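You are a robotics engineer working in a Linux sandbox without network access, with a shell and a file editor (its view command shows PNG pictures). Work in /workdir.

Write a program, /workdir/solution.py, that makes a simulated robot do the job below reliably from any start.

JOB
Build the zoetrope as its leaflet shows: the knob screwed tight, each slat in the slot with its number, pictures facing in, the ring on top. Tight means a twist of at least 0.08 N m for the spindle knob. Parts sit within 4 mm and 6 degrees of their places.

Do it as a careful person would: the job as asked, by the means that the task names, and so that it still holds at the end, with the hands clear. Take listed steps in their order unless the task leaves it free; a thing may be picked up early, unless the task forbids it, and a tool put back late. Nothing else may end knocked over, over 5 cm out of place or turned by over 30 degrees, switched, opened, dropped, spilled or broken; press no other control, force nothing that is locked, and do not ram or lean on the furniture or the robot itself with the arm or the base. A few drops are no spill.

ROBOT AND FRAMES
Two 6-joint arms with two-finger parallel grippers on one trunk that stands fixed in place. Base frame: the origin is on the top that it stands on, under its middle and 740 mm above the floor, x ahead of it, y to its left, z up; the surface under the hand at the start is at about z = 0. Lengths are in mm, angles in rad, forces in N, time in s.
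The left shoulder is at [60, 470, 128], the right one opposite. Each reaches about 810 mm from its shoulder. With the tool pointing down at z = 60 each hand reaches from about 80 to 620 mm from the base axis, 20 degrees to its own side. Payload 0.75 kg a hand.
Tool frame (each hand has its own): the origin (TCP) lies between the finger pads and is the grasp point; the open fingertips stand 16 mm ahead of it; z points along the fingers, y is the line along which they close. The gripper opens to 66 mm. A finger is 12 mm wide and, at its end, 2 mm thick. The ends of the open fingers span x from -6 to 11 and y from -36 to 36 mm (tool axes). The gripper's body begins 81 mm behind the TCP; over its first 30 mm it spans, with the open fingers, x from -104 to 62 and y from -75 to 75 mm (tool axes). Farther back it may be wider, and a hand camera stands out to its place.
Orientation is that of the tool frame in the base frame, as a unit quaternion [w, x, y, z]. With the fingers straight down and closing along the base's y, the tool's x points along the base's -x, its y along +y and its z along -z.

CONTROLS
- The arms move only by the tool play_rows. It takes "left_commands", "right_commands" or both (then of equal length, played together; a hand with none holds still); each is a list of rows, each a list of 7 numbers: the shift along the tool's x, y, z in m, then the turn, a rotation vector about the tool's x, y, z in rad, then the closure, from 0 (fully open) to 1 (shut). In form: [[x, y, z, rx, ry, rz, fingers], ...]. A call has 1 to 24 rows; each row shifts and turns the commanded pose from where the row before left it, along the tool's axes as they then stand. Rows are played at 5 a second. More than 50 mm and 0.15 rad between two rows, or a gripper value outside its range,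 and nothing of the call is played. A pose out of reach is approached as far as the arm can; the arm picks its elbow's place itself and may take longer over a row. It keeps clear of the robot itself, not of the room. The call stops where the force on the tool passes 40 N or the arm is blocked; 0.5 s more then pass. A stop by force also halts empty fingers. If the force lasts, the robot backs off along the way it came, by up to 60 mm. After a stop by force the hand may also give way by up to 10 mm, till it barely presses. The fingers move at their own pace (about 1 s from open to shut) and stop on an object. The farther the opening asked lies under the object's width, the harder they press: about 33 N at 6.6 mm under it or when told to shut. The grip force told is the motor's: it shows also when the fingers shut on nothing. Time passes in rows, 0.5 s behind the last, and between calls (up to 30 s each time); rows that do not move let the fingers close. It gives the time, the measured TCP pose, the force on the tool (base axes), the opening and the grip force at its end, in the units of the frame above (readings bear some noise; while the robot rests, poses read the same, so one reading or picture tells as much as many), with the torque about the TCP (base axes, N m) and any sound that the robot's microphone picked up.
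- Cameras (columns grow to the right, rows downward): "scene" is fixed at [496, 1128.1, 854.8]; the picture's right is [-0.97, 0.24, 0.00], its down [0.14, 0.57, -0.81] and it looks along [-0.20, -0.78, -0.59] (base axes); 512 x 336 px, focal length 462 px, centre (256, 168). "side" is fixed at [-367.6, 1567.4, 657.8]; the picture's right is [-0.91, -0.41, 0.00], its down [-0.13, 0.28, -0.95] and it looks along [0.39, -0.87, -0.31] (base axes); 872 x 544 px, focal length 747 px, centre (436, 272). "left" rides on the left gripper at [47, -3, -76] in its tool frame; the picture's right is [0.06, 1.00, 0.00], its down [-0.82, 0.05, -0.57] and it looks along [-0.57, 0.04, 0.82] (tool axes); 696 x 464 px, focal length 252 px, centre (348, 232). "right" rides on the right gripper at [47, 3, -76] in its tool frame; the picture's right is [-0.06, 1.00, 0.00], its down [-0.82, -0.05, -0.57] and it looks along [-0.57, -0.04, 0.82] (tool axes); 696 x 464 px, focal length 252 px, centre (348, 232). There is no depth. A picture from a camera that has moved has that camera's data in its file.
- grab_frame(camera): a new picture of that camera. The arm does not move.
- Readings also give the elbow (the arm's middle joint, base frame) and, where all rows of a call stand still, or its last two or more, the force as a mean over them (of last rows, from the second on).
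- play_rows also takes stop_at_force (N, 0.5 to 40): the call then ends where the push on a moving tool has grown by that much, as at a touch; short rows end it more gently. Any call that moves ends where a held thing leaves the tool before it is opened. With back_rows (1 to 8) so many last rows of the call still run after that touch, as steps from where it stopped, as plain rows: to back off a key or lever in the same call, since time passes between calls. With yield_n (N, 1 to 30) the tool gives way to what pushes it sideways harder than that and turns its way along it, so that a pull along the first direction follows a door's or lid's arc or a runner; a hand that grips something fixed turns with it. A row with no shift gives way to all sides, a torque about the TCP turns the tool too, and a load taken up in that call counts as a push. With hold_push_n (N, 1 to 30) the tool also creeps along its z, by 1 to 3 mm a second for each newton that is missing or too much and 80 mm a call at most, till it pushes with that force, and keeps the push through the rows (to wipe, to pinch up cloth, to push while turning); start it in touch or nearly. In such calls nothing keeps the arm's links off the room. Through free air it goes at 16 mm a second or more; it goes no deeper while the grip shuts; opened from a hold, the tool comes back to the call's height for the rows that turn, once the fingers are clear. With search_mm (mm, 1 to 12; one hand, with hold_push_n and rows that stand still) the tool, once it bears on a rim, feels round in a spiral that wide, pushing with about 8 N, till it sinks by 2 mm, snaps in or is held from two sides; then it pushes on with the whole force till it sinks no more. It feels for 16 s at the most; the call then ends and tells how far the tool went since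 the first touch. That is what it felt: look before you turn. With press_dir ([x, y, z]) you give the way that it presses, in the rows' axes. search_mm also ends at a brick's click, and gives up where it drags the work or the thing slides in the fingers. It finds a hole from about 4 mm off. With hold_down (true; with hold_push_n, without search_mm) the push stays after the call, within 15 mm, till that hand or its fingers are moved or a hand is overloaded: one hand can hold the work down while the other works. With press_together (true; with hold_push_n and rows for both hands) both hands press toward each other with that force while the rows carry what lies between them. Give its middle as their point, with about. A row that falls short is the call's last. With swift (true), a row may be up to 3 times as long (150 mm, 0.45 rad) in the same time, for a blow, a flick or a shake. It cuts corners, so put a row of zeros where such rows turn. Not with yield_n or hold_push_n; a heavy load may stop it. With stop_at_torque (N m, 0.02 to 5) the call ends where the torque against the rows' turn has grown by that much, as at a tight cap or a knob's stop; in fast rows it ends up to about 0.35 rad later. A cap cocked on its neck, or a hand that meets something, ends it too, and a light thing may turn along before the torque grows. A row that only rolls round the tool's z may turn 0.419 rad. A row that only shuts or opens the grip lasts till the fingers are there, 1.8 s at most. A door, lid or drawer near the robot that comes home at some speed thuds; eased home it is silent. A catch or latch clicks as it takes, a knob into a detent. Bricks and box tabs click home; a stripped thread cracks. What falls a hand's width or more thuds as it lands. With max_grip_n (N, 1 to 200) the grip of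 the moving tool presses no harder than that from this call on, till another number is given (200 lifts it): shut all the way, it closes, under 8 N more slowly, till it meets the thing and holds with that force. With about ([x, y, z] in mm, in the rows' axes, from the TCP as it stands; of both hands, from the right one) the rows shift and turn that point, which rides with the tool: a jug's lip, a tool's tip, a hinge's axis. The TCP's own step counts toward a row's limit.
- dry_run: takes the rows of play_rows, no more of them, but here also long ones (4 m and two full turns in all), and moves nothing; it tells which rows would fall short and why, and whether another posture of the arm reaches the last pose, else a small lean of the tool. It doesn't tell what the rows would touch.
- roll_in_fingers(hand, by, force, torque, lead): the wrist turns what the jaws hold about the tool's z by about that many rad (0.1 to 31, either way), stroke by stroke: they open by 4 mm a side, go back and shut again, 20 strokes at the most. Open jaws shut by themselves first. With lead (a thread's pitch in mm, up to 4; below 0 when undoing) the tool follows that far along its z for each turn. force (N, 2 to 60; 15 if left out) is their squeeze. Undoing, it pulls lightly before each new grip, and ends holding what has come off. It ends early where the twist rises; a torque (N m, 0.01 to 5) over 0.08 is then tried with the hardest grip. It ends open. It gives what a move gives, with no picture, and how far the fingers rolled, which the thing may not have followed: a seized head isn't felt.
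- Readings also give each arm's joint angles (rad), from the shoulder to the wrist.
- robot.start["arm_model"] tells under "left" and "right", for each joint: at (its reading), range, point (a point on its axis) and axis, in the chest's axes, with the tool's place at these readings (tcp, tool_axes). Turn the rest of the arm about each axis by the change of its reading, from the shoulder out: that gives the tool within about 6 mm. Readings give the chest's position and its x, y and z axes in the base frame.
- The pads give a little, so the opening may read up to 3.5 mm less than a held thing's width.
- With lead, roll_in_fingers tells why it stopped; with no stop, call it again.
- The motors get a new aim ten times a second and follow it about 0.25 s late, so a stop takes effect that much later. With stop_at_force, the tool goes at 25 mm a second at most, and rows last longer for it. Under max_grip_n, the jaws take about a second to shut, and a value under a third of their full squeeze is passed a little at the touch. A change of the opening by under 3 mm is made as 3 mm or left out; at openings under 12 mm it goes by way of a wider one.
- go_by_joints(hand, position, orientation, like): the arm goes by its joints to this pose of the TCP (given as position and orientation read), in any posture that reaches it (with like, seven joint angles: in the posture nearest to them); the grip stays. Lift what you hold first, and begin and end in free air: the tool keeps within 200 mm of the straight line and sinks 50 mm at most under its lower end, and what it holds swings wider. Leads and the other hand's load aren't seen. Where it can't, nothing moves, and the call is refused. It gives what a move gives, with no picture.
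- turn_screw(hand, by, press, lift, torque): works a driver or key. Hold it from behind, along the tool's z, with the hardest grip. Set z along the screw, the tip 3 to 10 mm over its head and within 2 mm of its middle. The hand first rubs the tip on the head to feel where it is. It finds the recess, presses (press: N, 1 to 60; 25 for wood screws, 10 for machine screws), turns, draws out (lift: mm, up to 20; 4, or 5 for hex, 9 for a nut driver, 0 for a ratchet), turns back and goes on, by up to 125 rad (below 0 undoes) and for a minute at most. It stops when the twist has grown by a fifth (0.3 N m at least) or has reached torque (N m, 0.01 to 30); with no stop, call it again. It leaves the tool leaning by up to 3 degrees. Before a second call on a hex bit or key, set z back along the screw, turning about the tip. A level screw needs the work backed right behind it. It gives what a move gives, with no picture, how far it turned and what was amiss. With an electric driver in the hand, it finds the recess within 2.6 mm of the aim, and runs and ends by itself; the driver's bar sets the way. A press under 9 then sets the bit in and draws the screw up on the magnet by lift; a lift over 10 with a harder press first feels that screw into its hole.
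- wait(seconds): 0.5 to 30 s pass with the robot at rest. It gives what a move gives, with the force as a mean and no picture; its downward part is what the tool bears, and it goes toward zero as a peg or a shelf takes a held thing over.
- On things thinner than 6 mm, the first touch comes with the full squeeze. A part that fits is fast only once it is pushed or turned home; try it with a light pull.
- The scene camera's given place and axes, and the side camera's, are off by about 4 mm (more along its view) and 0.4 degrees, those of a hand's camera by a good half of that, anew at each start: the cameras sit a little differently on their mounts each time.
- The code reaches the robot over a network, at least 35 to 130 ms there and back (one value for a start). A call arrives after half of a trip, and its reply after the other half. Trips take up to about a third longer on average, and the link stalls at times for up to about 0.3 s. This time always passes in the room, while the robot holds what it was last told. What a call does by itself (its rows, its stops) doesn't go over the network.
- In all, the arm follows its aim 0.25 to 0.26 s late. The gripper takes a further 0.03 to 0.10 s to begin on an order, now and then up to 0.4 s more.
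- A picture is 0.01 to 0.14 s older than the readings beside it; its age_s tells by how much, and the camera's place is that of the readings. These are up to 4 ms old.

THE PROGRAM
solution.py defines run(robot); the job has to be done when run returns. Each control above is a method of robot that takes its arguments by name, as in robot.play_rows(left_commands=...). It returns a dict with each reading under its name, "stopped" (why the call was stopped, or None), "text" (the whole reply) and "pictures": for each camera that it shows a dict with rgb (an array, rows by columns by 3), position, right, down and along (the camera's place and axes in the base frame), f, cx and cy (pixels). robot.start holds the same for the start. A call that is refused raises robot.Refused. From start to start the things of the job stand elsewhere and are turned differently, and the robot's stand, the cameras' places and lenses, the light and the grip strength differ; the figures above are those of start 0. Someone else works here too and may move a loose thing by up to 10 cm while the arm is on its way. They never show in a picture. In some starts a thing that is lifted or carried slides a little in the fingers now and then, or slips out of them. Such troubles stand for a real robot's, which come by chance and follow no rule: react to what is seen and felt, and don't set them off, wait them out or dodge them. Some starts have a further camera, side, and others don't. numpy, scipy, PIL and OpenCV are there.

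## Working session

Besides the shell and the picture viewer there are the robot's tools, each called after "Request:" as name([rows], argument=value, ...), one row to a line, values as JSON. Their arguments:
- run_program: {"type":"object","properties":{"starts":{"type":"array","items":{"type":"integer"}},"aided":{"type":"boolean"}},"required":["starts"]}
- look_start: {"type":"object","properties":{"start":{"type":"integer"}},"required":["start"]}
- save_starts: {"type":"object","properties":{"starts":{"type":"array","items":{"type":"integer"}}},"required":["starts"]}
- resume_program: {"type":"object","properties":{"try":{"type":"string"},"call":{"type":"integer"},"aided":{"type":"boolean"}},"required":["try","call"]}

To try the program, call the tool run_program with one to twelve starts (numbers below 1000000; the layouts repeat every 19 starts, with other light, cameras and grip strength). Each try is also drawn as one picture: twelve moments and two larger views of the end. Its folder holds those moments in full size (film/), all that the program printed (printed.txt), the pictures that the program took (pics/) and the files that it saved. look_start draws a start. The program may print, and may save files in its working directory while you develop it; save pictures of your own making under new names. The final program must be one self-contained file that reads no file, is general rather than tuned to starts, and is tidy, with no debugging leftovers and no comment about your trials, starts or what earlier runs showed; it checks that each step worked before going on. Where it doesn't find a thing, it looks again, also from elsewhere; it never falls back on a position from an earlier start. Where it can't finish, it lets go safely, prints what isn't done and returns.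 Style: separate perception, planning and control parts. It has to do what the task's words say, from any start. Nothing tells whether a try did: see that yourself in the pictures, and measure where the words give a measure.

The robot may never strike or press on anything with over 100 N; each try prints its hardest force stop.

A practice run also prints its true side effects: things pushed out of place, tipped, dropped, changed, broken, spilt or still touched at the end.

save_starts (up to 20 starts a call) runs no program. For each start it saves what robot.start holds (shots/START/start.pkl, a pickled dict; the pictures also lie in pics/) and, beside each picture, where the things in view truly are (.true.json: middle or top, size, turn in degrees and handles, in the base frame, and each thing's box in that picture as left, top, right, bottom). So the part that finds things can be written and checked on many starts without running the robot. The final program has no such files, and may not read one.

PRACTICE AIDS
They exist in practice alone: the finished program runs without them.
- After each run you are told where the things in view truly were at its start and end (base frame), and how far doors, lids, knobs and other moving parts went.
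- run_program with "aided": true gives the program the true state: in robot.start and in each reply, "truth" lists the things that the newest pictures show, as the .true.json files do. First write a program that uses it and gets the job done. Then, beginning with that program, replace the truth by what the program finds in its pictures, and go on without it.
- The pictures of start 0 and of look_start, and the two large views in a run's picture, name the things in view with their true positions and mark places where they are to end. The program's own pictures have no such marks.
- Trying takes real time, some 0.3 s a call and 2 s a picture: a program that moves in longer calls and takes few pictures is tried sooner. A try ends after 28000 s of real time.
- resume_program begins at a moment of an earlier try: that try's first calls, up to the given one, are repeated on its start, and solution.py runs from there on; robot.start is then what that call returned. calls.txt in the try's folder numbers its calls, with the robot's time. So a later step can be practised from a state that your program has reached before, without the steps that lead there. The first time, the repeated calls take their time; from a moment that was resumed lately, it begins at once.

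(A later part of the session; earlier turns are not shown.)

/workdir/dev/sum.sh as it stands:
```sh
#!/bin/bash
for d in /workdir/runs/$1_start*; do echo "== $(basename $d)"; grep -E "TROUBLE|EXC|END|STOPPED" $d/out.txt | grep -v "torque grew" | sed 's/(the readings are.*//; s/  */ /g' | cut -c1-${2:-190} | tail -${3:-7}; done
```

Request:
run_program(starts=[40,41,43,45,46,49,50,51,52,53,55,56], aided=true)

```text
start 40: the program ran to its end; ended at 242 s after 155 calls; force stops 0; side effects: zo spacer is still touched; picture: runs/023_start40/film.png
truly, at the start (base frame, mm): zoetrope foot middle [324.0, 34.0, 47.0], turned -92.0 degrees; brass bearing middle [198.0, 327.0, 6.0], turned 94.0 degrees; slotted disc middle [228.0, 208.0, 21.0], turned 83.0 degrees; white spacer middle [208.0, 412.0, 9.0], turned 89.0 degrees; picture slat middle [498.0, -254.0, 52.0], turned -89.0 degrees; picture slat middle [484.0, 373.0, 52.0], turned -85.0 degrees; picture slat middle [499.0, -416.0, 52.0], turned -89.0 degrees; picture slat middle [498.0, 211.0, 52.0], turned -85.0 degrees; picture slat middle [475.0, 480.0, 52.0], turned -85.0 degrees; picture slat middle [498.0, -200.0, 52.0], turned -89.0 degrees; picture slat middle [489.0, 319.0, 52.0], turned -85.0 degrees; picture slat middle [499.0, -362.0, 52.0], turned -89.0 degrees; picture slat middle [480.0, 427.0, 52.0], turned -85.0 degrees; picture slat middle [497.0, -146.0, 52.0], turned -89.0 degrees; picture slat middle [498.0, -308.0, 52.0], turned -89.0 degrees; picture slat middle [494.0, 265.0, 52.0], turned -85.0 degrees
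truly, at the end (base frame, mm): zoetrope foot middle [233.0, -2.0, 47.0], turned -88.0 degrees; brass bearing middle [233.0, -2.0, 42.0], turned 53.0 degrees; slotted disc middle [233.0, -2.0, 61.0], turned 114.0 degrees; white spacer middle [208.0, 411.0, 53.0], turned 91.0 degrees; picture slat middle [498.0, -254.0, 52.0], turned -89.0 degrees; picture slat middle [484.0, 373.0, 52.0], turned -85.0 degrees; picture slat middle [499.0, -416.0, 52.0], turned -89.0 degrees; picture slat middle [498.0, 211.0, 52.0], turned -85.0 degrees; picture slat middle [475.0, 481.0, 52.0], turned -85.0 degrees; picture slat middle [498.0, -200.0, 52.0], turned -89.0 degrees; picture slat middle [489.0, 319.0, 52.0], turned -85.0 degrees; picture slat middle [499.0, -362.0, 52.0], turned -89.0 degrees; picture slat middle [480.0, 427.0, 52.0], turned -85.0 degrees; picture slat middle [497.0, -146.0, 52.0], turned -89.0 degrees; picture slat middle [498.0, -308.0, 52.0], turned -89.0 degrees; picture slat middle [493.0, 265.0, 52.0], turned -85.0 degrees

start 41: the program ran to its end; ended at 1073 s after 748 calls; force stops 0; side effects: zo slat11 is still touched; picture: runs/023_start41/film.png
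truly, at the start (base frame, mm): zoetrope foot middle [240.0, 35.0, 47.0], turned -98.0 degrees; brass bearing middle [500.0, 504.0, 6.0], turned 149.0 degrees; slotted disc middle [137.0, 232.0, 20.0], turned 20.0 degrees; white spacer middle [227.0, 457.0, 15.0], turned -41.0 degrees; picture slat middle [397.0, -253.0, 52.0], turned -88.0 degrees; picture slat middle [411.0, 366.0, 52.0], turned -90.0 degrees; picture slat middle [403.0, -414.0, 52.0], turned -88.0 degrees; picture slat middle [411.0, 204.0, 52.0], turned -90.0 degrees; picture slat middle [411.0, 474.0, 52.0], turned -90.0 degrees; picture slat middle [395.0, -199.0, 52.0], turned -88.0 degrees; picture slat middle [411.0, 312.0, 52.0], turned -90.0 degrees; picture slat middle [401.0, -360.0, 52.0], turned -88.0 degrees; picture slat middle [411.0, 420.0, 52.0], turned -90.0 degrees; picture slat middle [393.0, -145.0, 52.0], turned -88.0 degrees; picture slat middle [399.0, -307.0, 52.0], turned -88.0 degrees; picture slat middle [411.0, 258.0, 52.0], turned -90.0 degrees
truly, at the end (base frame, mm): zoetrope foot middle [234.0, 1.0, 47.0], turned -110.0 degrees; brass bearing middle [235.0, 1.0, 42.0], turned 123.0 degrees; slotted disc middle [234.0, 1.0, 61.0], turned 90.0 degrees; white spacer middle [234.0, 1.0, 80.0], turned 95.0 degrees; picture slat middle [174.0, 36.0, 95.0], turned 60.0 degrees; picture slat middle [199.0, 61.0, 95.0], turned 30.0 degrees; picture slat middle [234.0, 69.0, 95.0], turned 0.0 degrees; picture slat middle [268.0, 59.0, 95.0], turned -30.0 degrees; picture slat middle [292.0, 34.0, 95.0], turned -60.0 degrees; picture slat middle [300.0, 1.0, 95.0], turned -90.0 degrees; picture slat middle [291.0, -32.0, 95.0], turned -120.0 degrees; picture slat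 middle [267.0, -57.0, 95.0], turned -150.0 degrees; picture slat middle [234.0, -68.0, 95.0], turned 180.0 degrees; picture slat middle [201.0, -56.0, 95.0], turned 150.0 degrees; picture slat middle [176.0, -36.0, 200.0], turned 118.0 degrees; picture slat middle [410.0, 259.0, 52.0], turned -90.0 degrees

start 43: the program ran to its end; ended at 1009 s after 585 calls; force stops 0; side effects: none; picture: runs/023_start43/film.png
truly, at the start (base frame, mm): zoetrope foot middle [266.0, 95.0, 47.0], turned -95.0 degrees; brass bearing middle [254.0, 453.0, 15.0], turned -164.0 degrees; slotted disc middle [311.0, 319.0, 22.0], turned -90.0 degrees; white spacer middle [113.0, 248.0, 6.0], turned -133.0 degrees; picture slat middle [431.0, -199.0, 52.0], turned -90.0 degrees; picture slat middle [461.0, 416.0, 52.0], turned -90.0 degrees; picture slat middle [430.0, -361.0, 52.0], turned -90.0 degrees; picture slat middle [461.0, 254.0, 52.0], turned -90.0 degrees; picture slat middle [461.0, 524.0, 52.0], turned -90.0 degrees; picture slat middle [431.0, -145.0, 52.0], turned -90.0 degrees; picture slat middle [461.0, 362.0, 52.0], turned -90.0 degrees; picture slat middle [430.0, -307.0, 52.0], turned -90.0 degrees; picture slat middle [461.0, 470.0, 52.0], turned -90.0 degrees; picture slat middle [431.0, -91.0, 52.0], turned -90.0 degrees; picture slat middle [430.0, -253.0, 52.0], turned -90.0 degrees; picture slat middle [461.0, 308.0, 52.0], turned -90.0 degrees
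truly, at the end (base frame, mm): zoetrope foot middle [231.0, 23.0, 47.0], turned -95.0 degrees; brass bearing middle [231.0, 23.0, 42.0], turned 178.0 degrees; slotted disc middle [231.0, 23.0, 61.0], turned 104.0 degrees; white spacer middle [231.0, 23.0, 80.0], turned 149.0 degrees; picture slat middle [166.0, 42.0, 95.0], turned 74.0 degrees; picture slat middle [184.0, 72.0, 95.0], turned 44.0 degrees; picture slat middle [214.0, 90.0, 95.0], turned 14.0 degrees; picture slat middle [250.0, 89.0, 95.0], turned -16.0 degrees; picture slat middle [280.0, 70.0, 95.0], turned -46.0 degrees; picture slat middle [297.0, 39.0, 95.0], turned -76.0 degrees; picture slat middle [296.0, 5.0, 95.0], turned -106.0 degrees; picture slat middle [277.0, -25.0, 95.0], turned -136.0 degrees; picture slat middle [247.0, -41.0, 95.0], turned -166.0 degrees; picture slat middle [212.0, -40.0, 95.0], turned 164.0 degrees; picture slat middle [183.0, -23.0, 95.0], turned 134.0 degrees; picture slat middle [164.0, 7.0, 95.0], turned 104.0 degrees

start 45: the program ran to its end; ended at 227 s after 141 calls; force stops 0; side effects: zo spacer is still touched; picture: runs/023_start45/film.png
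truly, at the start (base frame, mm): zoetrope foot middle [336.0, 25.0, 47.0], turned -82.0 degrees; brass bearing middle [292.0, 445.0, 15.0], turned -152.0 degrees; slotted disc middle [330.0, 267.0, 22.0], turned -89.0 degrees; white spacer middle [205.0, 411.0, 9.0], turned 89.0 degrees; picture slat middle [511.0, -244.0, 52.0], turned -90.0 degrees; picture slat middle [479.0, 367.0, 52.0], turned -89.0 degrees; picture slat middle [511.0, -406.0, 52.0], turned -90.0 degrees; picture slat middle [481.0, 205.0, 52.0], turned -89.0 degrees; picture slat middle [477.0, 474.0, 52.0], turned -89.0 degrees; picture slat middle [511.0, -190.0, 52.0], turned -90.0 degrees; picture slat middle [479.0, 313.0, 52.0], turned -89.0 degrees; picture slat middle [511.0, -352.0, 52.0], turned -90.0 degrees; picture slat middle [478.0, 420.0, 52.0], turned -89.0 degrees; picture slat middle [511.0, -136.0, 52.0], turned -90.0 degrees; picture slat middle [511.0, -298.0, 52.0], turned -90.0 degrees; picture slat middle [480.0, 259.0, 52.0], turned -89.0 degrees
truly, at the end (base frame, mm): zoetrope foot middle [280.0, -2.0, 47.0], turned -83.0 degrees; brass bearing middle [280.0, -2.0, 42.0], turned 142.0 degrees; slotted disc middle [280.0, -2.0, 61.0], turned 115.0 degrees; white spacer middle [203.0, 411.0, 53.0], turned 89.0 degrees; picture slat middle [511.0, -244.0, 52.0], turned -90.0 degrees; picture slat middle [479.0, 366.0, 52.0], turned -89.0 degrees; picture slat middle [511.0, -406.0, 52.0], turned -90.0 degrees; picture slat middle [482.0, 204.0, 52.0], turned -89.0 degrees; picture slat middle [477.0, 474.0, 52.0], turned -89.0 degrees; picture slat middle [511.0, -190.0, 52.0], turned -90.0 degrees; picture slat middle [480.0, 312.0, 52.0], turned -89.0 degrees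; picture slat middle [511.0, -352.0, 52.0], turned -90.0 degrees; picture slat middle [478.0, 420.0, 52.0], turned -89.0 degrees; picture slat middle [511.0, -136.0, 52.0], turned -90.0 degrees; picture slat middle [511.0, -298.0, 52.0], turned -90.0 degrees; picture slat middle [481.0, 258.0, 52.0], turned -89.0 degrees

start 46: the program ran to its end; ended at 1006 s after 636 calls; force stops 0; side effects: none; picture: runs/023_start46/film.png
truly, at the start (base frame, mm): zoetrope foot middle [216.0, 34.0, 47.0], turned -98.0 degrees; brass bearing middle [512.0, 482.0, 6.0], turned -78.0 degrees; slotted disc middle [246.0, 248.0, 22.0], turned -90.0 degrees; white spacer middle [319.0, 112.0, 6.0], turned 116.0 degrees; picture slat middle [401.0, -259.0, 52.0], turned -90.0 degrees; picture slat middle [397.0, 343.0, 52.0], turned -90.0 degrees; picture slat middle [400.0, -421.0, 52.0], turned -90.0 degrees; picture slat middle [396.0, 181.0, 52.0], turned -90.0 degrees; picture slat middle [398.0, 451.0, 52.0], turned -90.0 degrees; picture slat middle [401.0, -205.0, 52.0], turned -90.0 degrees; picture slat middle [396.0, 289.0, 52.0], turned -90.0 degrees; picture slat middle [400.0, -367.0, 52.0], turned -90.0 degrees; picture slat middle [397.0, 397.0, 52.0], turned -90.0 degrees; picture slat middle [401.0, -151.0, 52.0], turned -90.0 degrees; picture slat middle [401.0, -313.0, 52.0], turned -90.0 degrees; picture slat middle [396.0, 235.0, 52.0], turned -90.0 degrees
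truly, at the end (base frame, mm): zoetrope foot middle [228.0, 3.0, 47.0], turned -98.0 degrees; brass bearing middle [227.0, 3.0, 42.0], turned -101.0 degrees; slotted disc middle [228.0, 3.0, 61.0], turned 94.0 degrees; white spacer middle [227.0, 3.0, 80.0], turned 16.0 degrees; picture slat middle [167.0, 33.0, 95.0], turned 64.0 degrees; picture slat middle [190.0, 59.0, 95.0], turned 34.0 degrees; picture slat middle [223.0, 71.0, 95.0], turned 4.0 degrees; picture slat middle [258.0, 64.0, 95.0], turned -26.0 degrees; picture slat middle [284.0, 40.0, 95.0], turned -56.0 degrees; picture slat middle [295.0, 7.0, 95.0], turned -86.0 degrees; picture slat middle [288.0, -27.0, 95.0], turned -116.0 degrees; picture slat middle [265.0, -54.0, 95.0], turned -146.0 degrees; picture slat middle [232.0, -63.0, 95.0], turned -176.0 degrees; picture slat middle [198.0, -57.0, 95.0], turned 154.0 degrees; picture slat middle [172.0, -34.0, 95.0], turned 124.0 degrees; picture slat middle [160.0, -1.0, 95.0], turned 94.0 degrees

start 49: the program ran to its end; ended at 969 s after 595 calls; force stops 0; side effects: none; picture: runs/023_start49/film.png
truly, at the start (base frame, mm): zoetrope foot middle [215.0, 48.0, 47.0], turned -97.0 degrees; brass bearing middle [313.0, 499.0, 15.0], turned 102.0 degrees; slotted disc middle [261.0, 269.0, 22.0], turned -90.0 degrees; white spacer middle [27.0, 148.0, 6.0], turned -9.0 degrees; picture slat middle [388.0, -255.0, 52.0], turned -94.0 degrees; picture slat middle [411.0, 366.0, 52.0], turned -90.0 degrees; picture slat middle [377.0, -416.0, 52.0], turned -94.0 degrees; picture slat middle [411.0, 204.0, 52.0], turned -90.0 degrees; picture slat middle [411.0, 474.0, 52.0], turned -90.0 degrees; picture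 slat middle [391.0, -201.0, 52.0], turned -94.0 degrees; picture slat middle [411.0, 312.0, 52.0], turned -90.0 degrees; picture slat middle [380.0, -362.0, 52.0], turned -94.0 degrees; picture slat middle [411.0, 420.0, 52.0], turned -90.0 degrees; picture slat middle [395.0, -147.0, 52.0], turned -94.0 degrees; picture slat middle [384.0, -308.0, 52.0], turned -94.0 degrees; picture slat middle [411.0, 258.0, 52.0], turned -90.0 degrees
truly, at the end (base frame, mm): zoetrope foot middle [239.0, 0.0, 47.0], turned -93.0 degrees; brass bearing middle [239.0, 0.0, 42.0], turned 76.0 degrees; slotted disc middle [239.0, 0.0, 61.0], turned 89.0 degrees; white spacer middle [239.0, 0.0, 80.0], turned -162.0 degrees; picture slat middle [182.0, 34.0, 95.0], turned 59.0 degrees; picture slat middle [206.0, 60.0, 95.0], turned 29.0 degrees; picture slat middle [240.0, 68.0, 95.0], turned -1.0 degrees; picture slat middle [274.0, 58.0, 95.0], turned -31.0 degrees; picture slat middle [299.0, 33.0, 95.0], turned -61.0 degrees; picture slat middle [307.0, -1.0, 95.0], turned -91.0 degrees; picture slat middle [297.0, -35.0, 95.0], turned -121.0 degrees; picture slat middle [272.0, -59.0, 95.0], turned -151.0 degrees; picture slat middle [238.0, -66.0, 95.0], turned 179.0 degrees; picture slat middle [205.0, -57.0, 95.0], turned 149.0 degrees; picture slat middle [180.0, -33.0, 95.0], turned 119.0 degrees; picture slat middle [171.0, 1.0, 95.0], turned 89.0 degrees

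start 50: the program ran to its end; ended at 1051 s after 646 calls; force stops 0; side effects: none; picture: runs/023_start50/film.png
truly, at the start (base frame, mm): zoetrope foot middle [317.0, 60.0, 47.0], turned -83.0 degrees; brass bearing middle [411.0, 476.0, 15.0], turned 69.0 degrees; slotted disc middle [225.0, 301.0, 22.0], turned 6.0 degrees; white spacer middle [246.0, 422.0, 15.0], turned -120.0 degrees; picture slat middle [486.0, -207.0, 52.0], turned -85.0 degrees; picture slat middle [485.0, 343.0, 52.0], turned -92.0 degrees; picture slat middle [499.0, -368.0, 52.0], turned -85.0 degrees; picture slat middle [480.0, 181.0, 52.0], turned -92.0 degrees; picture slat middle [488.0, 451.0, 52.0], turned -92.0 degrees; picture slat middle [482.0, -153.0, 52.0], turned -85.0 degrees; picture slat middle [483.0, 289.0, 52.0], turned -92.0 degrees; picture slat middle [495.0, -314.0, 52.0], turned -85.0 degrees; picture slat middle [487.0, 397.0, 52.0], turned -92.0 degrees; picture slat middle [477.0, -99.0, 52.0], turned -85.0 degrees; picture slat middle [490.0, -261.0, 52.0], turned -85.0 degrees; picture slat middle [482.0, 235.0, 52.0], turned -92.0 degrees
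truly, at the end (base frame, mm): zoetrope foot middle [230.0, 16.0, 47.0], turned -87.0 degrees; brass bearing middle [230.0, 16.0, 42.0], turned 12.0 degrees; slotted disc middle [230.0, 16.0, 61.0], turned 104.0 degrees; white spacer middle [230.0, 16.0, 80.0], turned 97.0 degrees; picture slat middle [166.0, 34.0, 95.0], turned 74.0 degrees; picture slat middle [184.0, 64.0, 95.0], turned 44.0 degrees; picture slat middle [214.0, 82.0, 95.0], turned 14.0 degrees; picture slat middle [248.0, 81.0, 95.0], turned -16.0 degrees; picture slat middle [278.0, 63.0, 95.0], turned -46.0 degrees; picture slat middle [296.0, 32.0, 95.0], turned -76.0 degrees; picture slat middle [295.0, -3.0, 95.0], turned -106.0 degrees; picture slat middle [278.0, -33.0, 95.0], turned -136.0 degrees; picture slat middle [247.0, -50.0, 95.0], turned -166.0 degrees; picture slat middle [212.0, -48.0, 95.0], turned 164.0 degrees; picture slat middle [181.0, -32.0, 95.0], turned 134.0 degrees; picture slat middle [164.0, -1.0, 95.0], turned 104.0 degrees

start 51: the program ran to its end; ended at 223 s after 142 calls; force stops 0; side effects: zo spacer is still touched; picture: runs/023_start51/film.png
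truly, at the start (base frame, mm): zoetrope foot middle [307.0, 90.0, 47.0], turned -74.0 degrees; brass bearing middle [241.0, 526.0, 15.0], turned -160.0 degrees; slotted disc middle [284.0, 321.0, 22.0], turned -88.0 degrees; white spacer middle [163.0, 242.0, 9.0], turned 102.0 degrees; picture slat middle [452.0, -171.0, 52.0], turned -90.0 degrees; picture slat middle [431.0, 422.0, 52.0], turned -88.0 degrees; picture slat middle [451.0, -333.0, 52.0], turned -90.0 degrees; picture slat middle [436.0, 260.0, 52.0], turned -88.0 degrees; picture slat middle [427.0, 530.0, 52.0], turned -88.0 degrees; picture slat middle [453.0, -117.0, 52.0], turned -90.0 degrees; picture slat middle [432.0, 368.0, 52.0], turned -88.0 degrees; picture slat middle [451.0, -279.0, 52.0], turned -90.0 degrees; picture slat middle [429.0, 476.0, 52.0], turned -88.0 degrees; picture slat middle [453.0, -63.0, 52.0], turned -90.0 degrees; picture slat middle [452.0, -225.0, 52.0], turned -90.0 degrees; picture slat middle [434.0, 314.0, 52.0], turned -88.0 degrees
truly, at the end (base frame, mm): zoetrope foot middle [237.0, 48.0, 47.0], turned -73.0 degrees; brass bearing middle [237.0, 47.0, 42.0], turned 141.0 degrees; slotted disc middle [237.0, 48.0, 61.0], turned 143.0 degrees; white spacer middle [163.0, 243.0, 53.0], turned 104.0 degrees; picture slat middle [452.0, -171.0, 52.0], turned -90.0 degrees; picture slat middle [431.0, 422.0, 52.0], turned -88.0 degrees; picture slat middle [451.0, -333.0, 52.0], turned -90.0 degrees; picture slat middle [436.0, 260.0, 52.0], turned -88.0 degrees; picture slat middle [427.0, 530.0, 52.0], turned -88.0 degrees; picture slat middle [453.0, -117.0, 52.0], turned -90.0 degrees; picture slat middle [433.0, 368.0, 52.0], turned -88.0 degrees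; picture slat middle [451.0, -279.0, 52.0], turned -90.0 degrees; picture slat middle [429.0, 476.0, 52.0], turned -88.0 degrees; picture slat middle [453.0, -63.0, 52.0], turned -90.0 degrees; picture slat middle [452.0, -225.0, 52.0], turned -90.0 degrees; picture slat middle [434.0, 314.0, 52.0], turned -88.0 degrees

start 52: the program ran to its end; ended at 1086 s after 649 calls; force stops 0; side effects: none; picture: runs/023_start52/film.png
truly, at the start (base frame, mm): zoetrope foot middle [237.0, 59.0, 47.0], turned -105.0 degrees; brass bearing middle [123.0, 290.0, 6.0], turned 29.0 degrees; slotted disc middle [261.0, 269.0, 22.0], turned -90.0 degrees; white spacer middle [109.0, 345.0, 6.0], turned -127.0 degrees; picture slat middle [395.0, -256.0, 52.0], turned -89.0 degrees; picture slat middle [411.0, 366.0, 52.0], turned -90.0 degrees; picture slat middle [398.0, -418.0, 52.0], turned -89.0 degrees; picture slat middle [411.0, 204.0, 52.0], turned -90.0 degrees; picture slat middle [411.0, 474.0, 52.0], turned -90.0 degrees; picture slat middle [394.0, -202.0, 52.0], turned -89.0 degrees; picture slat middle [411.0, 312.0, 52.0], turned -90.0 degrees; picture slat middle [397.0, -364.0, 52.0], turned -89.0 degrees; picture slat middle [411.0, 420.0, 52.0], turned -90.0 degrees; picture slat middle [393.0, -148.0, 52.0], turned -89.0 degrees; picture slat middle [396.0, -310.0, 52.0], turned -89.0 degrees; picture slat middle [411.0, 258.0, 52.0], turned -90.0 degrees
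truly, at the end (base frame, mm): zoetrope foot middle [239.0, 4.0, 47.0], turned -104.0 degrees; brass bearing middle [239.0, 4.0, 42.0], turned -105.0 degrees; slotted disc middle [239.0, 4.0, 61.0], turned 88.0 degrees; white spacer middle [239.0, 4.0, 80.0], turned 12.0 degrees; picture slat middle [183.0, 39.0, 95.0], turned 58.0 degrees; picture slat middle [207.0, 64.0, 95.0], turned 28.0 degrees; picture slat middle [242.0, 72.0, 95.0], turned -2.0 degrees; picture slat middle [275.0, 62.0, 95.0], turned -32.0 degrees; picture slat middle [299.0, 36.0, 95.0], turned -62.0 degrees; picture slat middle [307.0, 1.0, 95.0], turned -92.0 degrees; picture slat middle [297.0, -32.0, 95.0], turned -122.0 degrees; picture slat middle [271.0, -56.0, 95.0], turned -152.0 degrees; picture slat middle [237.0, -64.0, 95.0], turned 178.0 degrees; picture slat middle [204.0, -52.0, 95.0], turned 148.0 degrees; picture slat middle [180.0, -27.0, 95.0], turned 118.0 degrees; picture slat middle [171.0, 6.0, 95.0], turned 88.0 degrees

start 53: the program ran to its end; ended at 234 s after 140 calls; force stops 0; side effects: none; picture: runs/023_start53/film.png
truly, at the start (base frame, mm): zoetrope foot middle [314.0, 6.0, 47.0], turned -117.0 degrees; brass bearing middle [428.0, 229.0, 15.0], turned -141.0 degrees; slotted disc middle [242.0, 399.0, 22.0], turned 92.0 degrees; white spacer middle [632.0, 456.0, 6.0], turned -130.0 degrees; picture slat middle [506.0, -249.0, 52.0], turned -92.0 degrees; picture slat middle [480.0, 352.0, 52.0], turned -96.0 degrees; picture slat middle [501.0, -411.0, 52.0], turned -92.0 degrees; picture slat middle [463.0, 191.0, 52.0], turned -96.0 degrees; picture slat middle [491.0, 460.0, 52.0], turned -96.0 degrees; picture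 slat middle [508.0, -195.0, 52.0], turned -92.0 degrees; picture slat middle [474.0, 299.0, 52.0], turned -96.0 degrees; picture slat middle [502.0, -357.0, 52.0], turned -92.0 degrees; picture slat middle [485.0, 406.0, 52.0], turned -96.0 degrees; picture slat middle [510.0, -141.0, 52.0], turned -92.0 degrees; picture slat middle [504.0, -303.0, 52.0], turned -92.0 degrees; picture slat middle [469.0, 245.0, 52.0], turned -96.0 degrees
truly, at the end (base frame, mm): zoetrope foot middle [227.0, -1.0, 47.0], turned -119.0 degrees; brass bearing middle [228.0, -1.0, 42.0], turned 173.0 degrees; slotted disc middle [228.0, -2.0, 61.0], turned 127.0 degrees; white spacer middle [632.0, 456.0, 6.0], turned -130.0 degrees; picture slat middle [506.0, -249.0, 52.0], turned -92.0 degrees; picture slat middle [480.0, 352.0, 52.0], turned -96.0 degrees; picture slat middle [501.0, -411.0, 52.0], turned -92.0 degrees; picture slat middle [463.0, 191.0, 52.0], turned -96.0 degrees; picture slat middle [491.0, 460.0, 52.0], turned -96.0 degrees; picture slat middle [508.0, -195.0, 52.0], turned -92.0 degrees; picture slat middle [474.0, 299.0, 52.0], turned -96.0 degrees; picture slat middle [502.0, -357.0, 52.0], turned -92.0 degrees; picture slat middle [485.0, 406.0, 52.0], turned -96.0 degrees; picture slat middle [510.0, -141.0, 52.0], turned -92.0 degrees; picture slat middle [504.0, -303.0, 52.0], turned -92.0 degrees; picture slat middle [471.0, 245.0, 51.0], turned -96.0 degrees

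start 55: the program ran to its end; ended at 1247 s after 808 calls; force stops 0; side effects: none; picture: runs/023_start55/film.png
truly, at the start (base frame, mm): zoetrope foot middle [335.0, 10.0, 47.0], turned -98.0 degrees; brass bearing middle [360.0, 519.0, 6.0], turned -85.0 degrees; slotted disc middle [265.0, 235.0, 22.0], turned -171.0 degrees; white spacer middle [191.0, 411.0, 6.0], turned 121.0 degrees; picture slat middle [501.0, -251.0, 52.0], turned -94.0 degrees; picture slat middle [511.0, 366.0, 52.0], turned -90.0 degrees; picture slat middle [490.0, -413.0, 52.0], turned -94.0 degrees; picture slat middle [511.0, 204.0, 52.0], turned -90.0 degrees; picture slat middle [511.0, 474.0, 52.0], turned -90.0 degrees; picture slat middle [504.0, -198.0, 52.0], turned -94.0 degrees; picture slat middle [511.0, 312.0, 52.0], turned -90.0 degrees; picture slat middle [494.0, -359.0, 52.0], turned -94.0 degrees; picture slat middle [511.0, 420.0, 52.0], turned -90.0 degrees; picture slat middle [508.0, -144.0, 52.0], turned -94.0 degrees; picture slat middle [497.0, -305.0, 52.0], turned -94.0 degrees; picture slat middle [511.0, 258.0, 52.0], turned -90.0 degrees
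truly, at the end (base frame, mm): zoetrope foot middle [232.0, -3.0, 47.0], turned -97.0 degrees; slotted disc middle [231.0, -3.0, 61.0], turned 88.0 degrees; white spacer middle [232.0, -3.0, 80.0], turned -46.0 degrees; picture slat middle [174.0, 33.0, 95.0], turned 58.0 degrees; picture slat middle [199.0, 57.0, 95.0], turned 28.0 degrees; picture slat middle [234.0, 66.0, 95.0], turned -2.0 degrees; picture slat middle [266.0, 54.0, 95.0], turned -32.0 degrees; picture slat middle [290.0, 29.0, 95.0], turned -62.0 degrees; picture slat middle [298.0, -5.0, 95.0], turned -92.0 degrees; picture slat middle [288.0, -38.0, 95.0], turned -122.0 degrees; picture slat middle [263.0, -61.0, 95.0], turned -152.0 degrees; picture slat middle [230.0, -69.0, 95.0], turned 178.0 degrees; picture slat middle [196.0, -61.0, 95.0], turned 148.0 degrees; picture slat middle [172.0, -35.0, 95.0], turned 118.0 degrees; picture slat middle [163.0, 0.0, 95.0], turned 88.0 degrees; top ring middle [228.0, -2.0, 132.0], turned -39.0 degrees

start 56: the program ran to its end; ended at 1042 s after 639 calls; force stops 0; side effects: none; picture: runs/023_start56/film.png
truly, at the start (base frame, mm): zoetrope foot middle [360.0, 9.0, 47.0], turned -111.0 degrees; brass bearing middle [472.0, 192.0, 15.0], turned -107.0 degrees; slotted disc middle [244.0, 388.0, 21.0], turned -154.0 degrees; white spacer middle [388.0, 129.0, 6.0], turned 0.0 degrees; picture slat middle [489.0, -231.0, 52.0], turned -91.0 degrees; picture slat middle [506.0, 371.0, 52.0], turned -90.0 degrees; picture slat middle [487.0, -393.0, 52.0], turned -91.0 degrees; picture slat middle [506.0, 209.0, 52.0], turned -90.0 degrees; picture slat middle [507.0, 479.0, 52.0], turned -90.0 degrees; picture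 slat middle [490.0, -177.0, 52.0], turned -91.0 degrees; picture slat middle [506.0, 317.0, 52.0], turned -90.0 degrees; picture slat middle [487.0, -339.0, 52.0], turned -91.0 degrees; picture slat middle [506.0, 425.0, 52.0], turned -90.0 degrees; picture slat middle [490.0, -123.0, 52.0], turned -91.0 degrees; picture slat middle [488.0, -285.0, 52.0], turned -91.0 degrees; picture slat middle [506.0, 263.0, 52.0], turned -90.0 degrees
truly, at the end (base frame, mm): zoetrope foot middle [228.0, -4.0, 47.0], turned -96.0 degrees; brass bearing middle [228.0, -4.0, 42.0], turned -153.0 degrees; slotted disc middle [228.0, -4.0, 61.0], turned 88.0 degrees; white spacer middle [228.0, -4.0, 80.0], turned -101.0 degrees; picture slat middle [170.0, 32.0, 95.0], turned 58.0 degrees; picture slat middle [195.0, 58.0, 95.0], turned 28.0 degrees; picture slat middle [230.0, 65.0, 95.0], turned -2.0 degrees; picture slat middle [264.0, 55.0, 95.0], turned -32.0 degrees; picture slat middle [287.0, 28.0, 95.0], turned -62.0 degrees; picture slat middle [295.0, -6.0, 95.0], turned -92.0 degrees; picture slat middle [284.0, -39.0, 95.0], turned -122.0 degrees; picture slat middle [259.0, -62.0, 95.0], turned -152.0 degrees; picture slat middle [225.0, -70.0, 95.0], turned 178.0 degrees; picture slat middle [192.0, -60.0, 95.0], turned 148.0 degrees; picture slat middle [168.0, -35.0, 95.0], turned 118.0 degrees; picture slat middle [161.0, -1.0, 95.0], turned 88.0 degrees
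```

```bash
cd /workdir; dev/sum.sh 023 170 5; for s in 43 46 49 50 52 55 56; do echo == $s; awk '/KEPT ring/{f=1} f' runs/023_start$s/out.txt | grep -E "lower|offset|settle|TROUBLE" | cut -c1-200 | head -8; done
```

```text
== 023_start40
 155 242 TROUBLE put_aside there is no room to put the spacer down
 155 242 TROUBLE put_aside there is no room to put the spacer down
 155 242 TROUBLE put_aside there is no room to put the spacer down
 155 242 EXC Trouble('there is no room to put the spacer down') [('build', 2296), ('attempt', 2286), ('mount', 2410), ('mount', 2281), ('slip_on', 2028), ('pick_upright',
 155 242 END ['foot', 'bearing', 'disc'] cpu 31
== 023_start41
 662 987 TROUBLE insert_slat slat 11 does not go into its slot
 743 1060 TROUBLE insert_slat slat 11 does not go into its slot
 746 1064 TROUBLE bring_slot_round the left hand has no free way
 748 1073 EXC Trouble('the left hand has no free way') [('build', 2296), ('attempt', 2286), ('mount', 2410), ('mount', 2274), ('insert_slat', 2160), ('bring_slot_round', 
 748 1073 END ['foot', 'bearing', 'disc', 'spacer', 'knob', 1, 2, 3, 4, 5, 6, 7, 8, 9, 10] cpu 93
== 023_start43
 585 1009 END ['foot', 'bearing', 'disc', 'spacer', 'knob', 1, 2, 3, 4, 5, 6, 7, 8, 9, 10, 11, 12, 'ring'] cpu 87
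== 023_start45
 141 227 TROUBLE put_aside there is no room to put the spacer down
 141 227 TROUBLE put_aside there is no room to put the spacer down
 141 227 TROUBLE put_aside there is no room to put the spacer down
 141 227 EXC Trouble('there is no room to put the spacer down') [('build', 2296), ('attempt', 2286), ('mount', 2410), ('mount', 2281), ('slip_on', 2028), ('pick_upright',
 141 227 END ['foot', 'bearing', 'disc'] cpu 27
== 023_start46
 636 1006 END ['foot', 'bearing', 'disc', 'spacer', 'knob', 1, 2, 3, 4, 5, 6, 7, 8, 9, 10, 11, 12, 'ring'] cpu 89
== 023_start49
 595 969 END ['foot', 'bearing', 'disc', 'spacer', 'knob', 1, 2, 3, 4, 5, 6, 7, 8, 9, 10, 11, 12, 'ring'] cpu 83
== 023_start50
 646 1051 END ['foot', 'bearing', 'disc', 'spacer', 'knob', 1, 2, 3, 4, 5, 6, 7, 8, 9, 10, 11, 12, 'ring'] cpu 93
== 023_start51
 142 223 TROUBLE put_aside there is no room to put the spacer down
 142 223 TROUBLE put_aside there is no room to put the spacer down
 142 223 TROUBLE put_aside there is no room to put the spacer down
 142 223 EXC Trouble('there is no room to put the spacer down') [('build', 2296), ('attempt', 2286), ('mount', 2410), ('mount', 2281), ('slip_on', 2028), ('pick_upright',
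 142 223 END ['foot', 'bearing', 'disc'] cpu 27
== 023_start52
 649 1086 END ['foot', 'bearing', 'disc', 'spacer', 'knob', 1, 2, 3, 4, 5, 6, 7, 8, 9, 10, 11, 12, 'ring'] cpu 86
== 023_start53
 140 234 TROUBLE choose_grip no hand can take the spacer
 140 234 TROUBLE choose_grip no hand can take the spacer
 140 234 TROUBLE choose_grip no hand can take the spacer
 140 234 EXC Trouble('no hand can take the spacer') [('build', 2296), ('attempt', 2286), ('mount', 2410), ('mount', 2281), ('slip_on', 2028), ('pick_upright', 1978), ('pi
 140 234 END ['foot', 'bearing', 'disc'] cpu 31
== 023_start55
 708 1107 TROUBLE check_seat the ring does not sit in its place
 763 1183 TROUBLE find the ring is nowhere to be seen
 808 1246 TROUBLE find the ring is nowhere to be seen
 808 1246 EXC Trouble('the ring is nowhere to be seen') [('build', 2296), ('attempt', 2286), ('mount', 2410), ('mount', 2279), ('lay_ring', 2207), ('pick', 1937), ('take_
 808 1246 END ['foot', 'bearing', 'disc', 'spacer', 'knob', 1, 2, 3, 4, 5, 6, 7, 8, 9, 10, 11, 12] cpu 127
== 023_start56
 639 1042 END ['foot', 'bearing', 'disc', 'spacer', 'knob', 1, 2, 3, 4, 5, 6, 7, 8, 9, 10, 11, 12, 'ring'] cpu 112
== 43
 579   998   lower 23.1 went 18.9 [  0.6  -0.4 122.2] gap 15.2
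 583  1002    offset_from_seat v98 ring -> [ 0.   0.  -0.  -0.9  1.9  0. ] fit(0.97,99) d[ 0.1  0.2 -0.  -0.9  1.9  0. ] est [235.7  23.6 133. ] ^0.2>0 
== 46
 630   996   lower 25.5 went 20.0 [  1.1   0.8 123.4] gap 15.0
 634  1000    offset_from_seat v103 ring -> [ 0.   0.  -0.   0.8  0.4  0.2] fit(0.91,103) d[ 0.   0.1 -0.   0.8  0.4  0.2] est [236.    3.9 133.2] ^0.2>0 
== 49
 589   957   lower 22.5 went 17.4 [ -0.5   0.5 123.3] gap 14.9
 593   961    offset_from_seat v101 ring -> [-0.  -0.   0.   0.6  0.5  0.1] fit(0.95,140) d[-0.3 -0.1  0.   0.6  0.5  0.1] est [237.8   1.5 133.1] ^0.3>0 
== 50
 640  1040   lower 22.7 went 16.7 [  0.2  -0.6 124.2] gap 15.3
 644  1045    offset_from_seat v101 ring -> [-0.   0.   0.  -0.6 -1.8  0.2] fit(0.95,106) d[-0.   0.   0.  -0.6 -1.8  0.2] est [231.   14.8 133.2] ^0.0>0 
== 52
 643  1075   lower 22.5 went 16.9 [  0.    0.4 123.8] gap 16.8
 647  1079    offset_from_seat v105 ring -> [ 0.   0.  -0.  -0.9  0.1  0. ] fit(0.96,109) d[ 0.1  0.1 -0.  -0.9  0.1  0. ] est [236.1   4.3 133. ] ^0.1>-0 
== 55
 696  1089   lower 22.1 went 13.5 [  1.5  -0.  127.8] gap 15.6
 700  1093    offset_from_seat v118 ring -> [ 0.   0.   0.  -4.2 -0.9  0.4] fit(0.96,112) d[ 0.1  0.1  0.  -4.2 -0.9  0.4] est [227.3  -4.1 133.4] ^0.1>0 
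 704  1101    offset_from_seat v119 ring -> [-0.   0.   0.  -3.7 -0.3 -0.2] fit(0.79,170) d[-0.1  0.6  0.  -3.7 -0.3 -0.2] est [228.   -3.4 132.8] ^0.6>0 
 706  1104    offset_from_seat v120 ring -> [-0.  -0.   0.  -3.7 -0.6  0.5] fit(0.95,204) d[-0.2 -0.2  0.  -3.7 -0.6  0.5] est [227.9  -3.8 133.5] ^0.2>0 
 708  1107    offset_from_seat v121 ring -> [ 0.   0.  -0.  -4.1 -0.4  0. ] fit(0.78,166) d[ 0.2  0.4 -0.  -4.1 -0.4  0. ] est [227.5  -3.6 133. ] ^0.5>0 
 708  1107    TROUBLE check_seat the ring does not sit in its place
 763  1183     TROUBLE find the ring is nowhere to be seen
 808  1246     TROUBLE find the ring is nowhere to be seen
== 56
 633  1032   lower 23.1 went 16.4 [  0.6   0.  125.2] gap 14.0
 637  1036    offset_from_seat v99 ring -> [ 0.   0.  -0.  -1.1  3.   0.5] fit(0.90,103) d[ 0.2  0.1 -0.  -1.1  3.   0.5] est [229.4   4.1 133.5] ^0.3>0 
```

View /workdir/runs/023_start46/film.png

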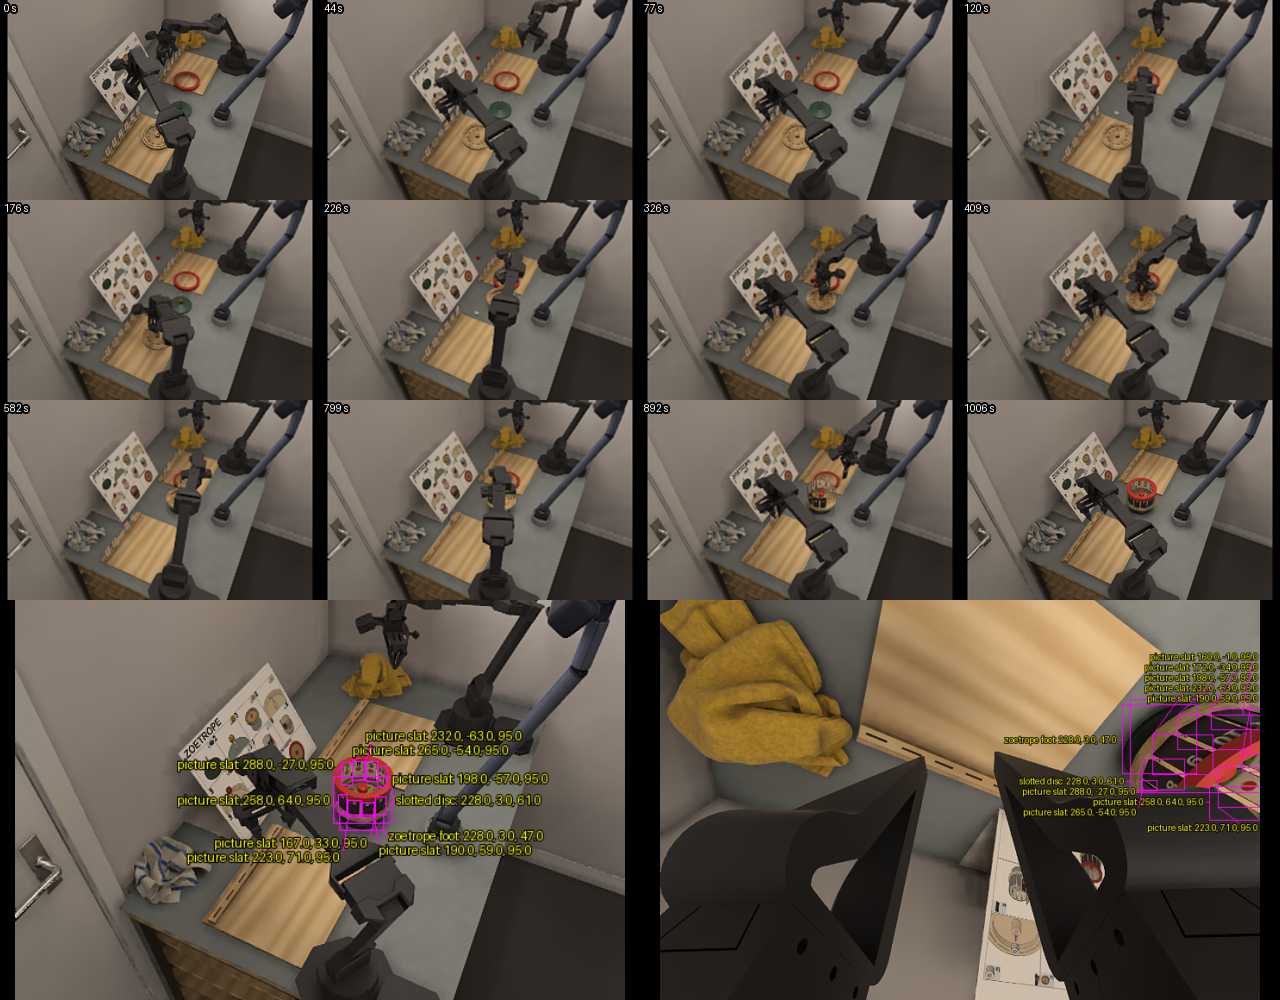

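```bash
cd /workdir && awk '/KEPT 11/{f=1} f' runs/023_start41/out.txt | cut -c1-210 | head -40; echo; awk '/KEPT spacer/{f=1} f' runs/023_start40/out.txt | cut -c1-210 | head -12;  grep -h "spacer" runs/023_start53/out.txt | cut -c1-200 | head
```

```text
 566   889  KEPT 11
 566   889  insert_slat 11
 566   889   bring_slot_round 11
 566   889   pick 11
 566   889    choose_grip 11 -> (R,[-0.  -3.5 84. ]^180.0>90,25.00) tool [ 406.9 -308.9   95.4]^0.5>-87
 570   899    refit v93 11 -> True fit(0.92,58) d[-0.1  0.3  0.  -0.   3.2  0.1] est [ 407.3 -302.4   53.9] ^0.3>3 true [400.0, -306.0, 52.0] ^0>-88.0
 574   904    close_on R -> True gap 1.8 off [ 0.1 -0.  -0.   0.1  1.2  0.3]
 579   916   check_load R -> v94 fit(0.89,32) d[-0.7 -0.2 -0.9  0.2 -1.  -0.1] est [157.8   1.9 116.4] ^1.2>178 true [154.0, 2.0, 111.0] ^1>89.0
 579   916   confirm_base R v94
 579   916    sight v94 disc -> True fit(0.98,91) d[ 0.1  0.   1.  -0.2  0.2 -0.1] m1 est [239.2   3.   61.4] ^0.1>150 true [234.0, 1.0, 61.0] ^0>60.0
 582   919   lower 13.1 went 4.3 [-68.1   1.   64.2] gap 1.8
 585   921   check_load R -> v95 fit(0.95,39) d[-1.7 -0.1 -0.1  0.  -2.  -0.3] est [153.9   2.9 116.1] ^1.0>-179 true [150.0, 3.0, 109.0] ^0>91.0
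 585   921   confirm_base R v95
 585   921    sight v95 disc -> True fit(0.93,104) d[-0.1  0.2 -0.  -0.6 -0.1 -0. ] m1 est [238.7   2.9  61.4] ^0.3>150 true [234.0, 1.0, 61.0] ^0>60.0
 591   927   lower 14.6 went 2.0 [-67.9   1.6  68.2] gap 1.8
 594   929   check_load R -> v96 fit(0.88,36) d[-1.4  0.2 -0.  -0.3 -1.9 -0.4] est [154.    4.  117.9] ^0.5>-179 true [150.0, 4.0, 110.0] ^1>90.0
 594   929   confirm_base R v96
 594   929    sight v96 disc -> True fit(0.93,107) d[ 0.   0.1  0.3  0.8 -0.6 -0. ] m1 est [239.5   2.4  61.4] ^0.4>151 true [235.0, 1.0, 61.0] ^0>60.0
 598   933   lower 14.0 went 1.6 [-68.7   0.8  68.3] gap 1.8
 601   935   check_load R -> v97 fit(0.91,30) d[ 1.1 -0.3 -0.8  0.4  2.8  0.1] est [155.4   4.2 114. ] ^1.9>-180 true [151.0, 1.0, 106.0] ^0>90.0
 601   935   confirm_base R v97
 601   935    sight v97 disc -> True fit(0.95,105) d[ 0.3 -0.1  0.8  0.1  0.2  0. ] m0 est [239.5   2.5  61.4] ^0.3>151 true [235.0, 1.0, 61.0] ^0>61.0
 610   942   settle failed 8 [-0.5  0.2 -0.1 -0.7 -0.5  0.4]
 611   944   lower 14.3 went 2.5 [-68.4  -1.3  67.6] gap 1.8
 614   946   check_load R -> v98 fit(1.00,38) d[-2.4 -0.6 -1.4  0.6 -4.2 -0.3] est [154.7  -2.3 117.4] ^3.5>-179 true [150.0, -2.0, 110.0] ^4>92.0
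 614   946   confirm_base R v98
 614   946    sight v98 disc -> True fit(0.93,104) d[-0.1  0.   3.2 -0.7  0.2  0. ] m2 est [238.9   2.7  61.4] ^0.4>155 true [234.0, 1.0, 61.0] ^0>64.0
 623   953   settle failed 8 [-0.5 -0.1  0.1 -0.5 -1.5  0.3]
 624   954   lower 14.2 went 3.7 [-67.3  -6.   66.4] gap 1.8
 627   956   check_load R -> v99 fit(1.00,38) d[-2.4 -0.5 -1.3  0.8 -4.3 -0.6] est [154.2  -3.7 120.9] ^0.7>-175 true [149.0, -3.0, 114.0] ^0>95.0
 627   956   confirm_base R v99
 627   956    sight v99 disc -> True fit(0.96,116) d[-0.  -0.   0.8 -0.3  0.1  0. ] m0 est [238.7   2.8  61.4] ^0.4>155 true [234.0, 1.0, 61.0] ^0>65.0
 630   960   lower 15.8 went 3.1 [-67.1  -1.1  68.5] gap 1.8
 633   962   check_load R -> v100 fit(0.93,38) d[-0.3 -0.1 -0.  -0.   0.  -0. ] est [154.1  -1.2 114.5] ^2.2>-173 true [150.0, -3.0, 107.0] ^1>96.0
 633   962   confirm_base R v100
 633   962    sight v100 disc -> True fit(0.97,114) d[ 0.  -0.  -1.4  0.9 -0.2  0.1] m1 est [239.5   2.6  61.5] ^0.3>154 true [235.0, 1.0, 61.0] ^0>63.0
 636   965   lower 14.8 went 12.2 [-69.   -3.4  58.5] gap 1.8
 637   966   lower 11.1 went 1.0 [-68.3  -1.8  57.4] gap 1.8
 640   968   check_load R -> v101 fit(0.91,31) d[ 0.7 -0.3 -0.9  0.4  1.9  0. ] est [155.6  -1.1 115.4] ^1.1>-177 true [151.0, -5.0, 108.0] ^3>94.0
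 640   968   confirm_base R v101

 147   230  KEPT spacer
 147   230  slip_on spacer
 147   230   pick spacer
 147   230    choose_grip spacer -> (L,[-5.9 -0.  14.5]^125.7>-180,41.00) tool [216.4 413.8  15.6]^35.0>-0
 150   235    refit v41 spacer -> True fit(0.85,79) d[ 0.   1.9 -1.5 -2.2  0.7 -0.3] est [205.8 414.4   9.1] ^91.3>177 true [208.0, 412.0, 9.0] ^90>89.0
 154   240    close_on L -> True gap 17.0 off [ 0.1  0.1  0.7  0.4 -1.2  0.6]
 155   242   put_aside L
 155   242    TROUBLE put_aside there is no room to put the spacer down
 155   242  slip_on spacer
 155   242   pick spacer
 155   242   put_aside L
 155   242    TROUBLE put_aside there is no room to put the spacer down
  58    92  find spacer
  61    98   recognise v28 spacer -> False 
  63   101   recognise v29 spacer -> True est [565.  227.6   9.8] ^86.9>1 true [632.0, 456.0, 6.0] ^0>-130.0
 140   234  KEPT spacer
 140   234  slip_on spacer
 140   234   pick spacer
 140   234    TROUBLE choose_grip no hand can take the spacer
 140   234  slip_on spacer
 140   234   pick spacer
 140   234    TROUBLE choose_grip no hand can take the spacer
```

```bash
cd /workdir && python dev/shot.py 023_start41 93 94 95 97 023_start53 28 29
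```

```text
(no output)
```

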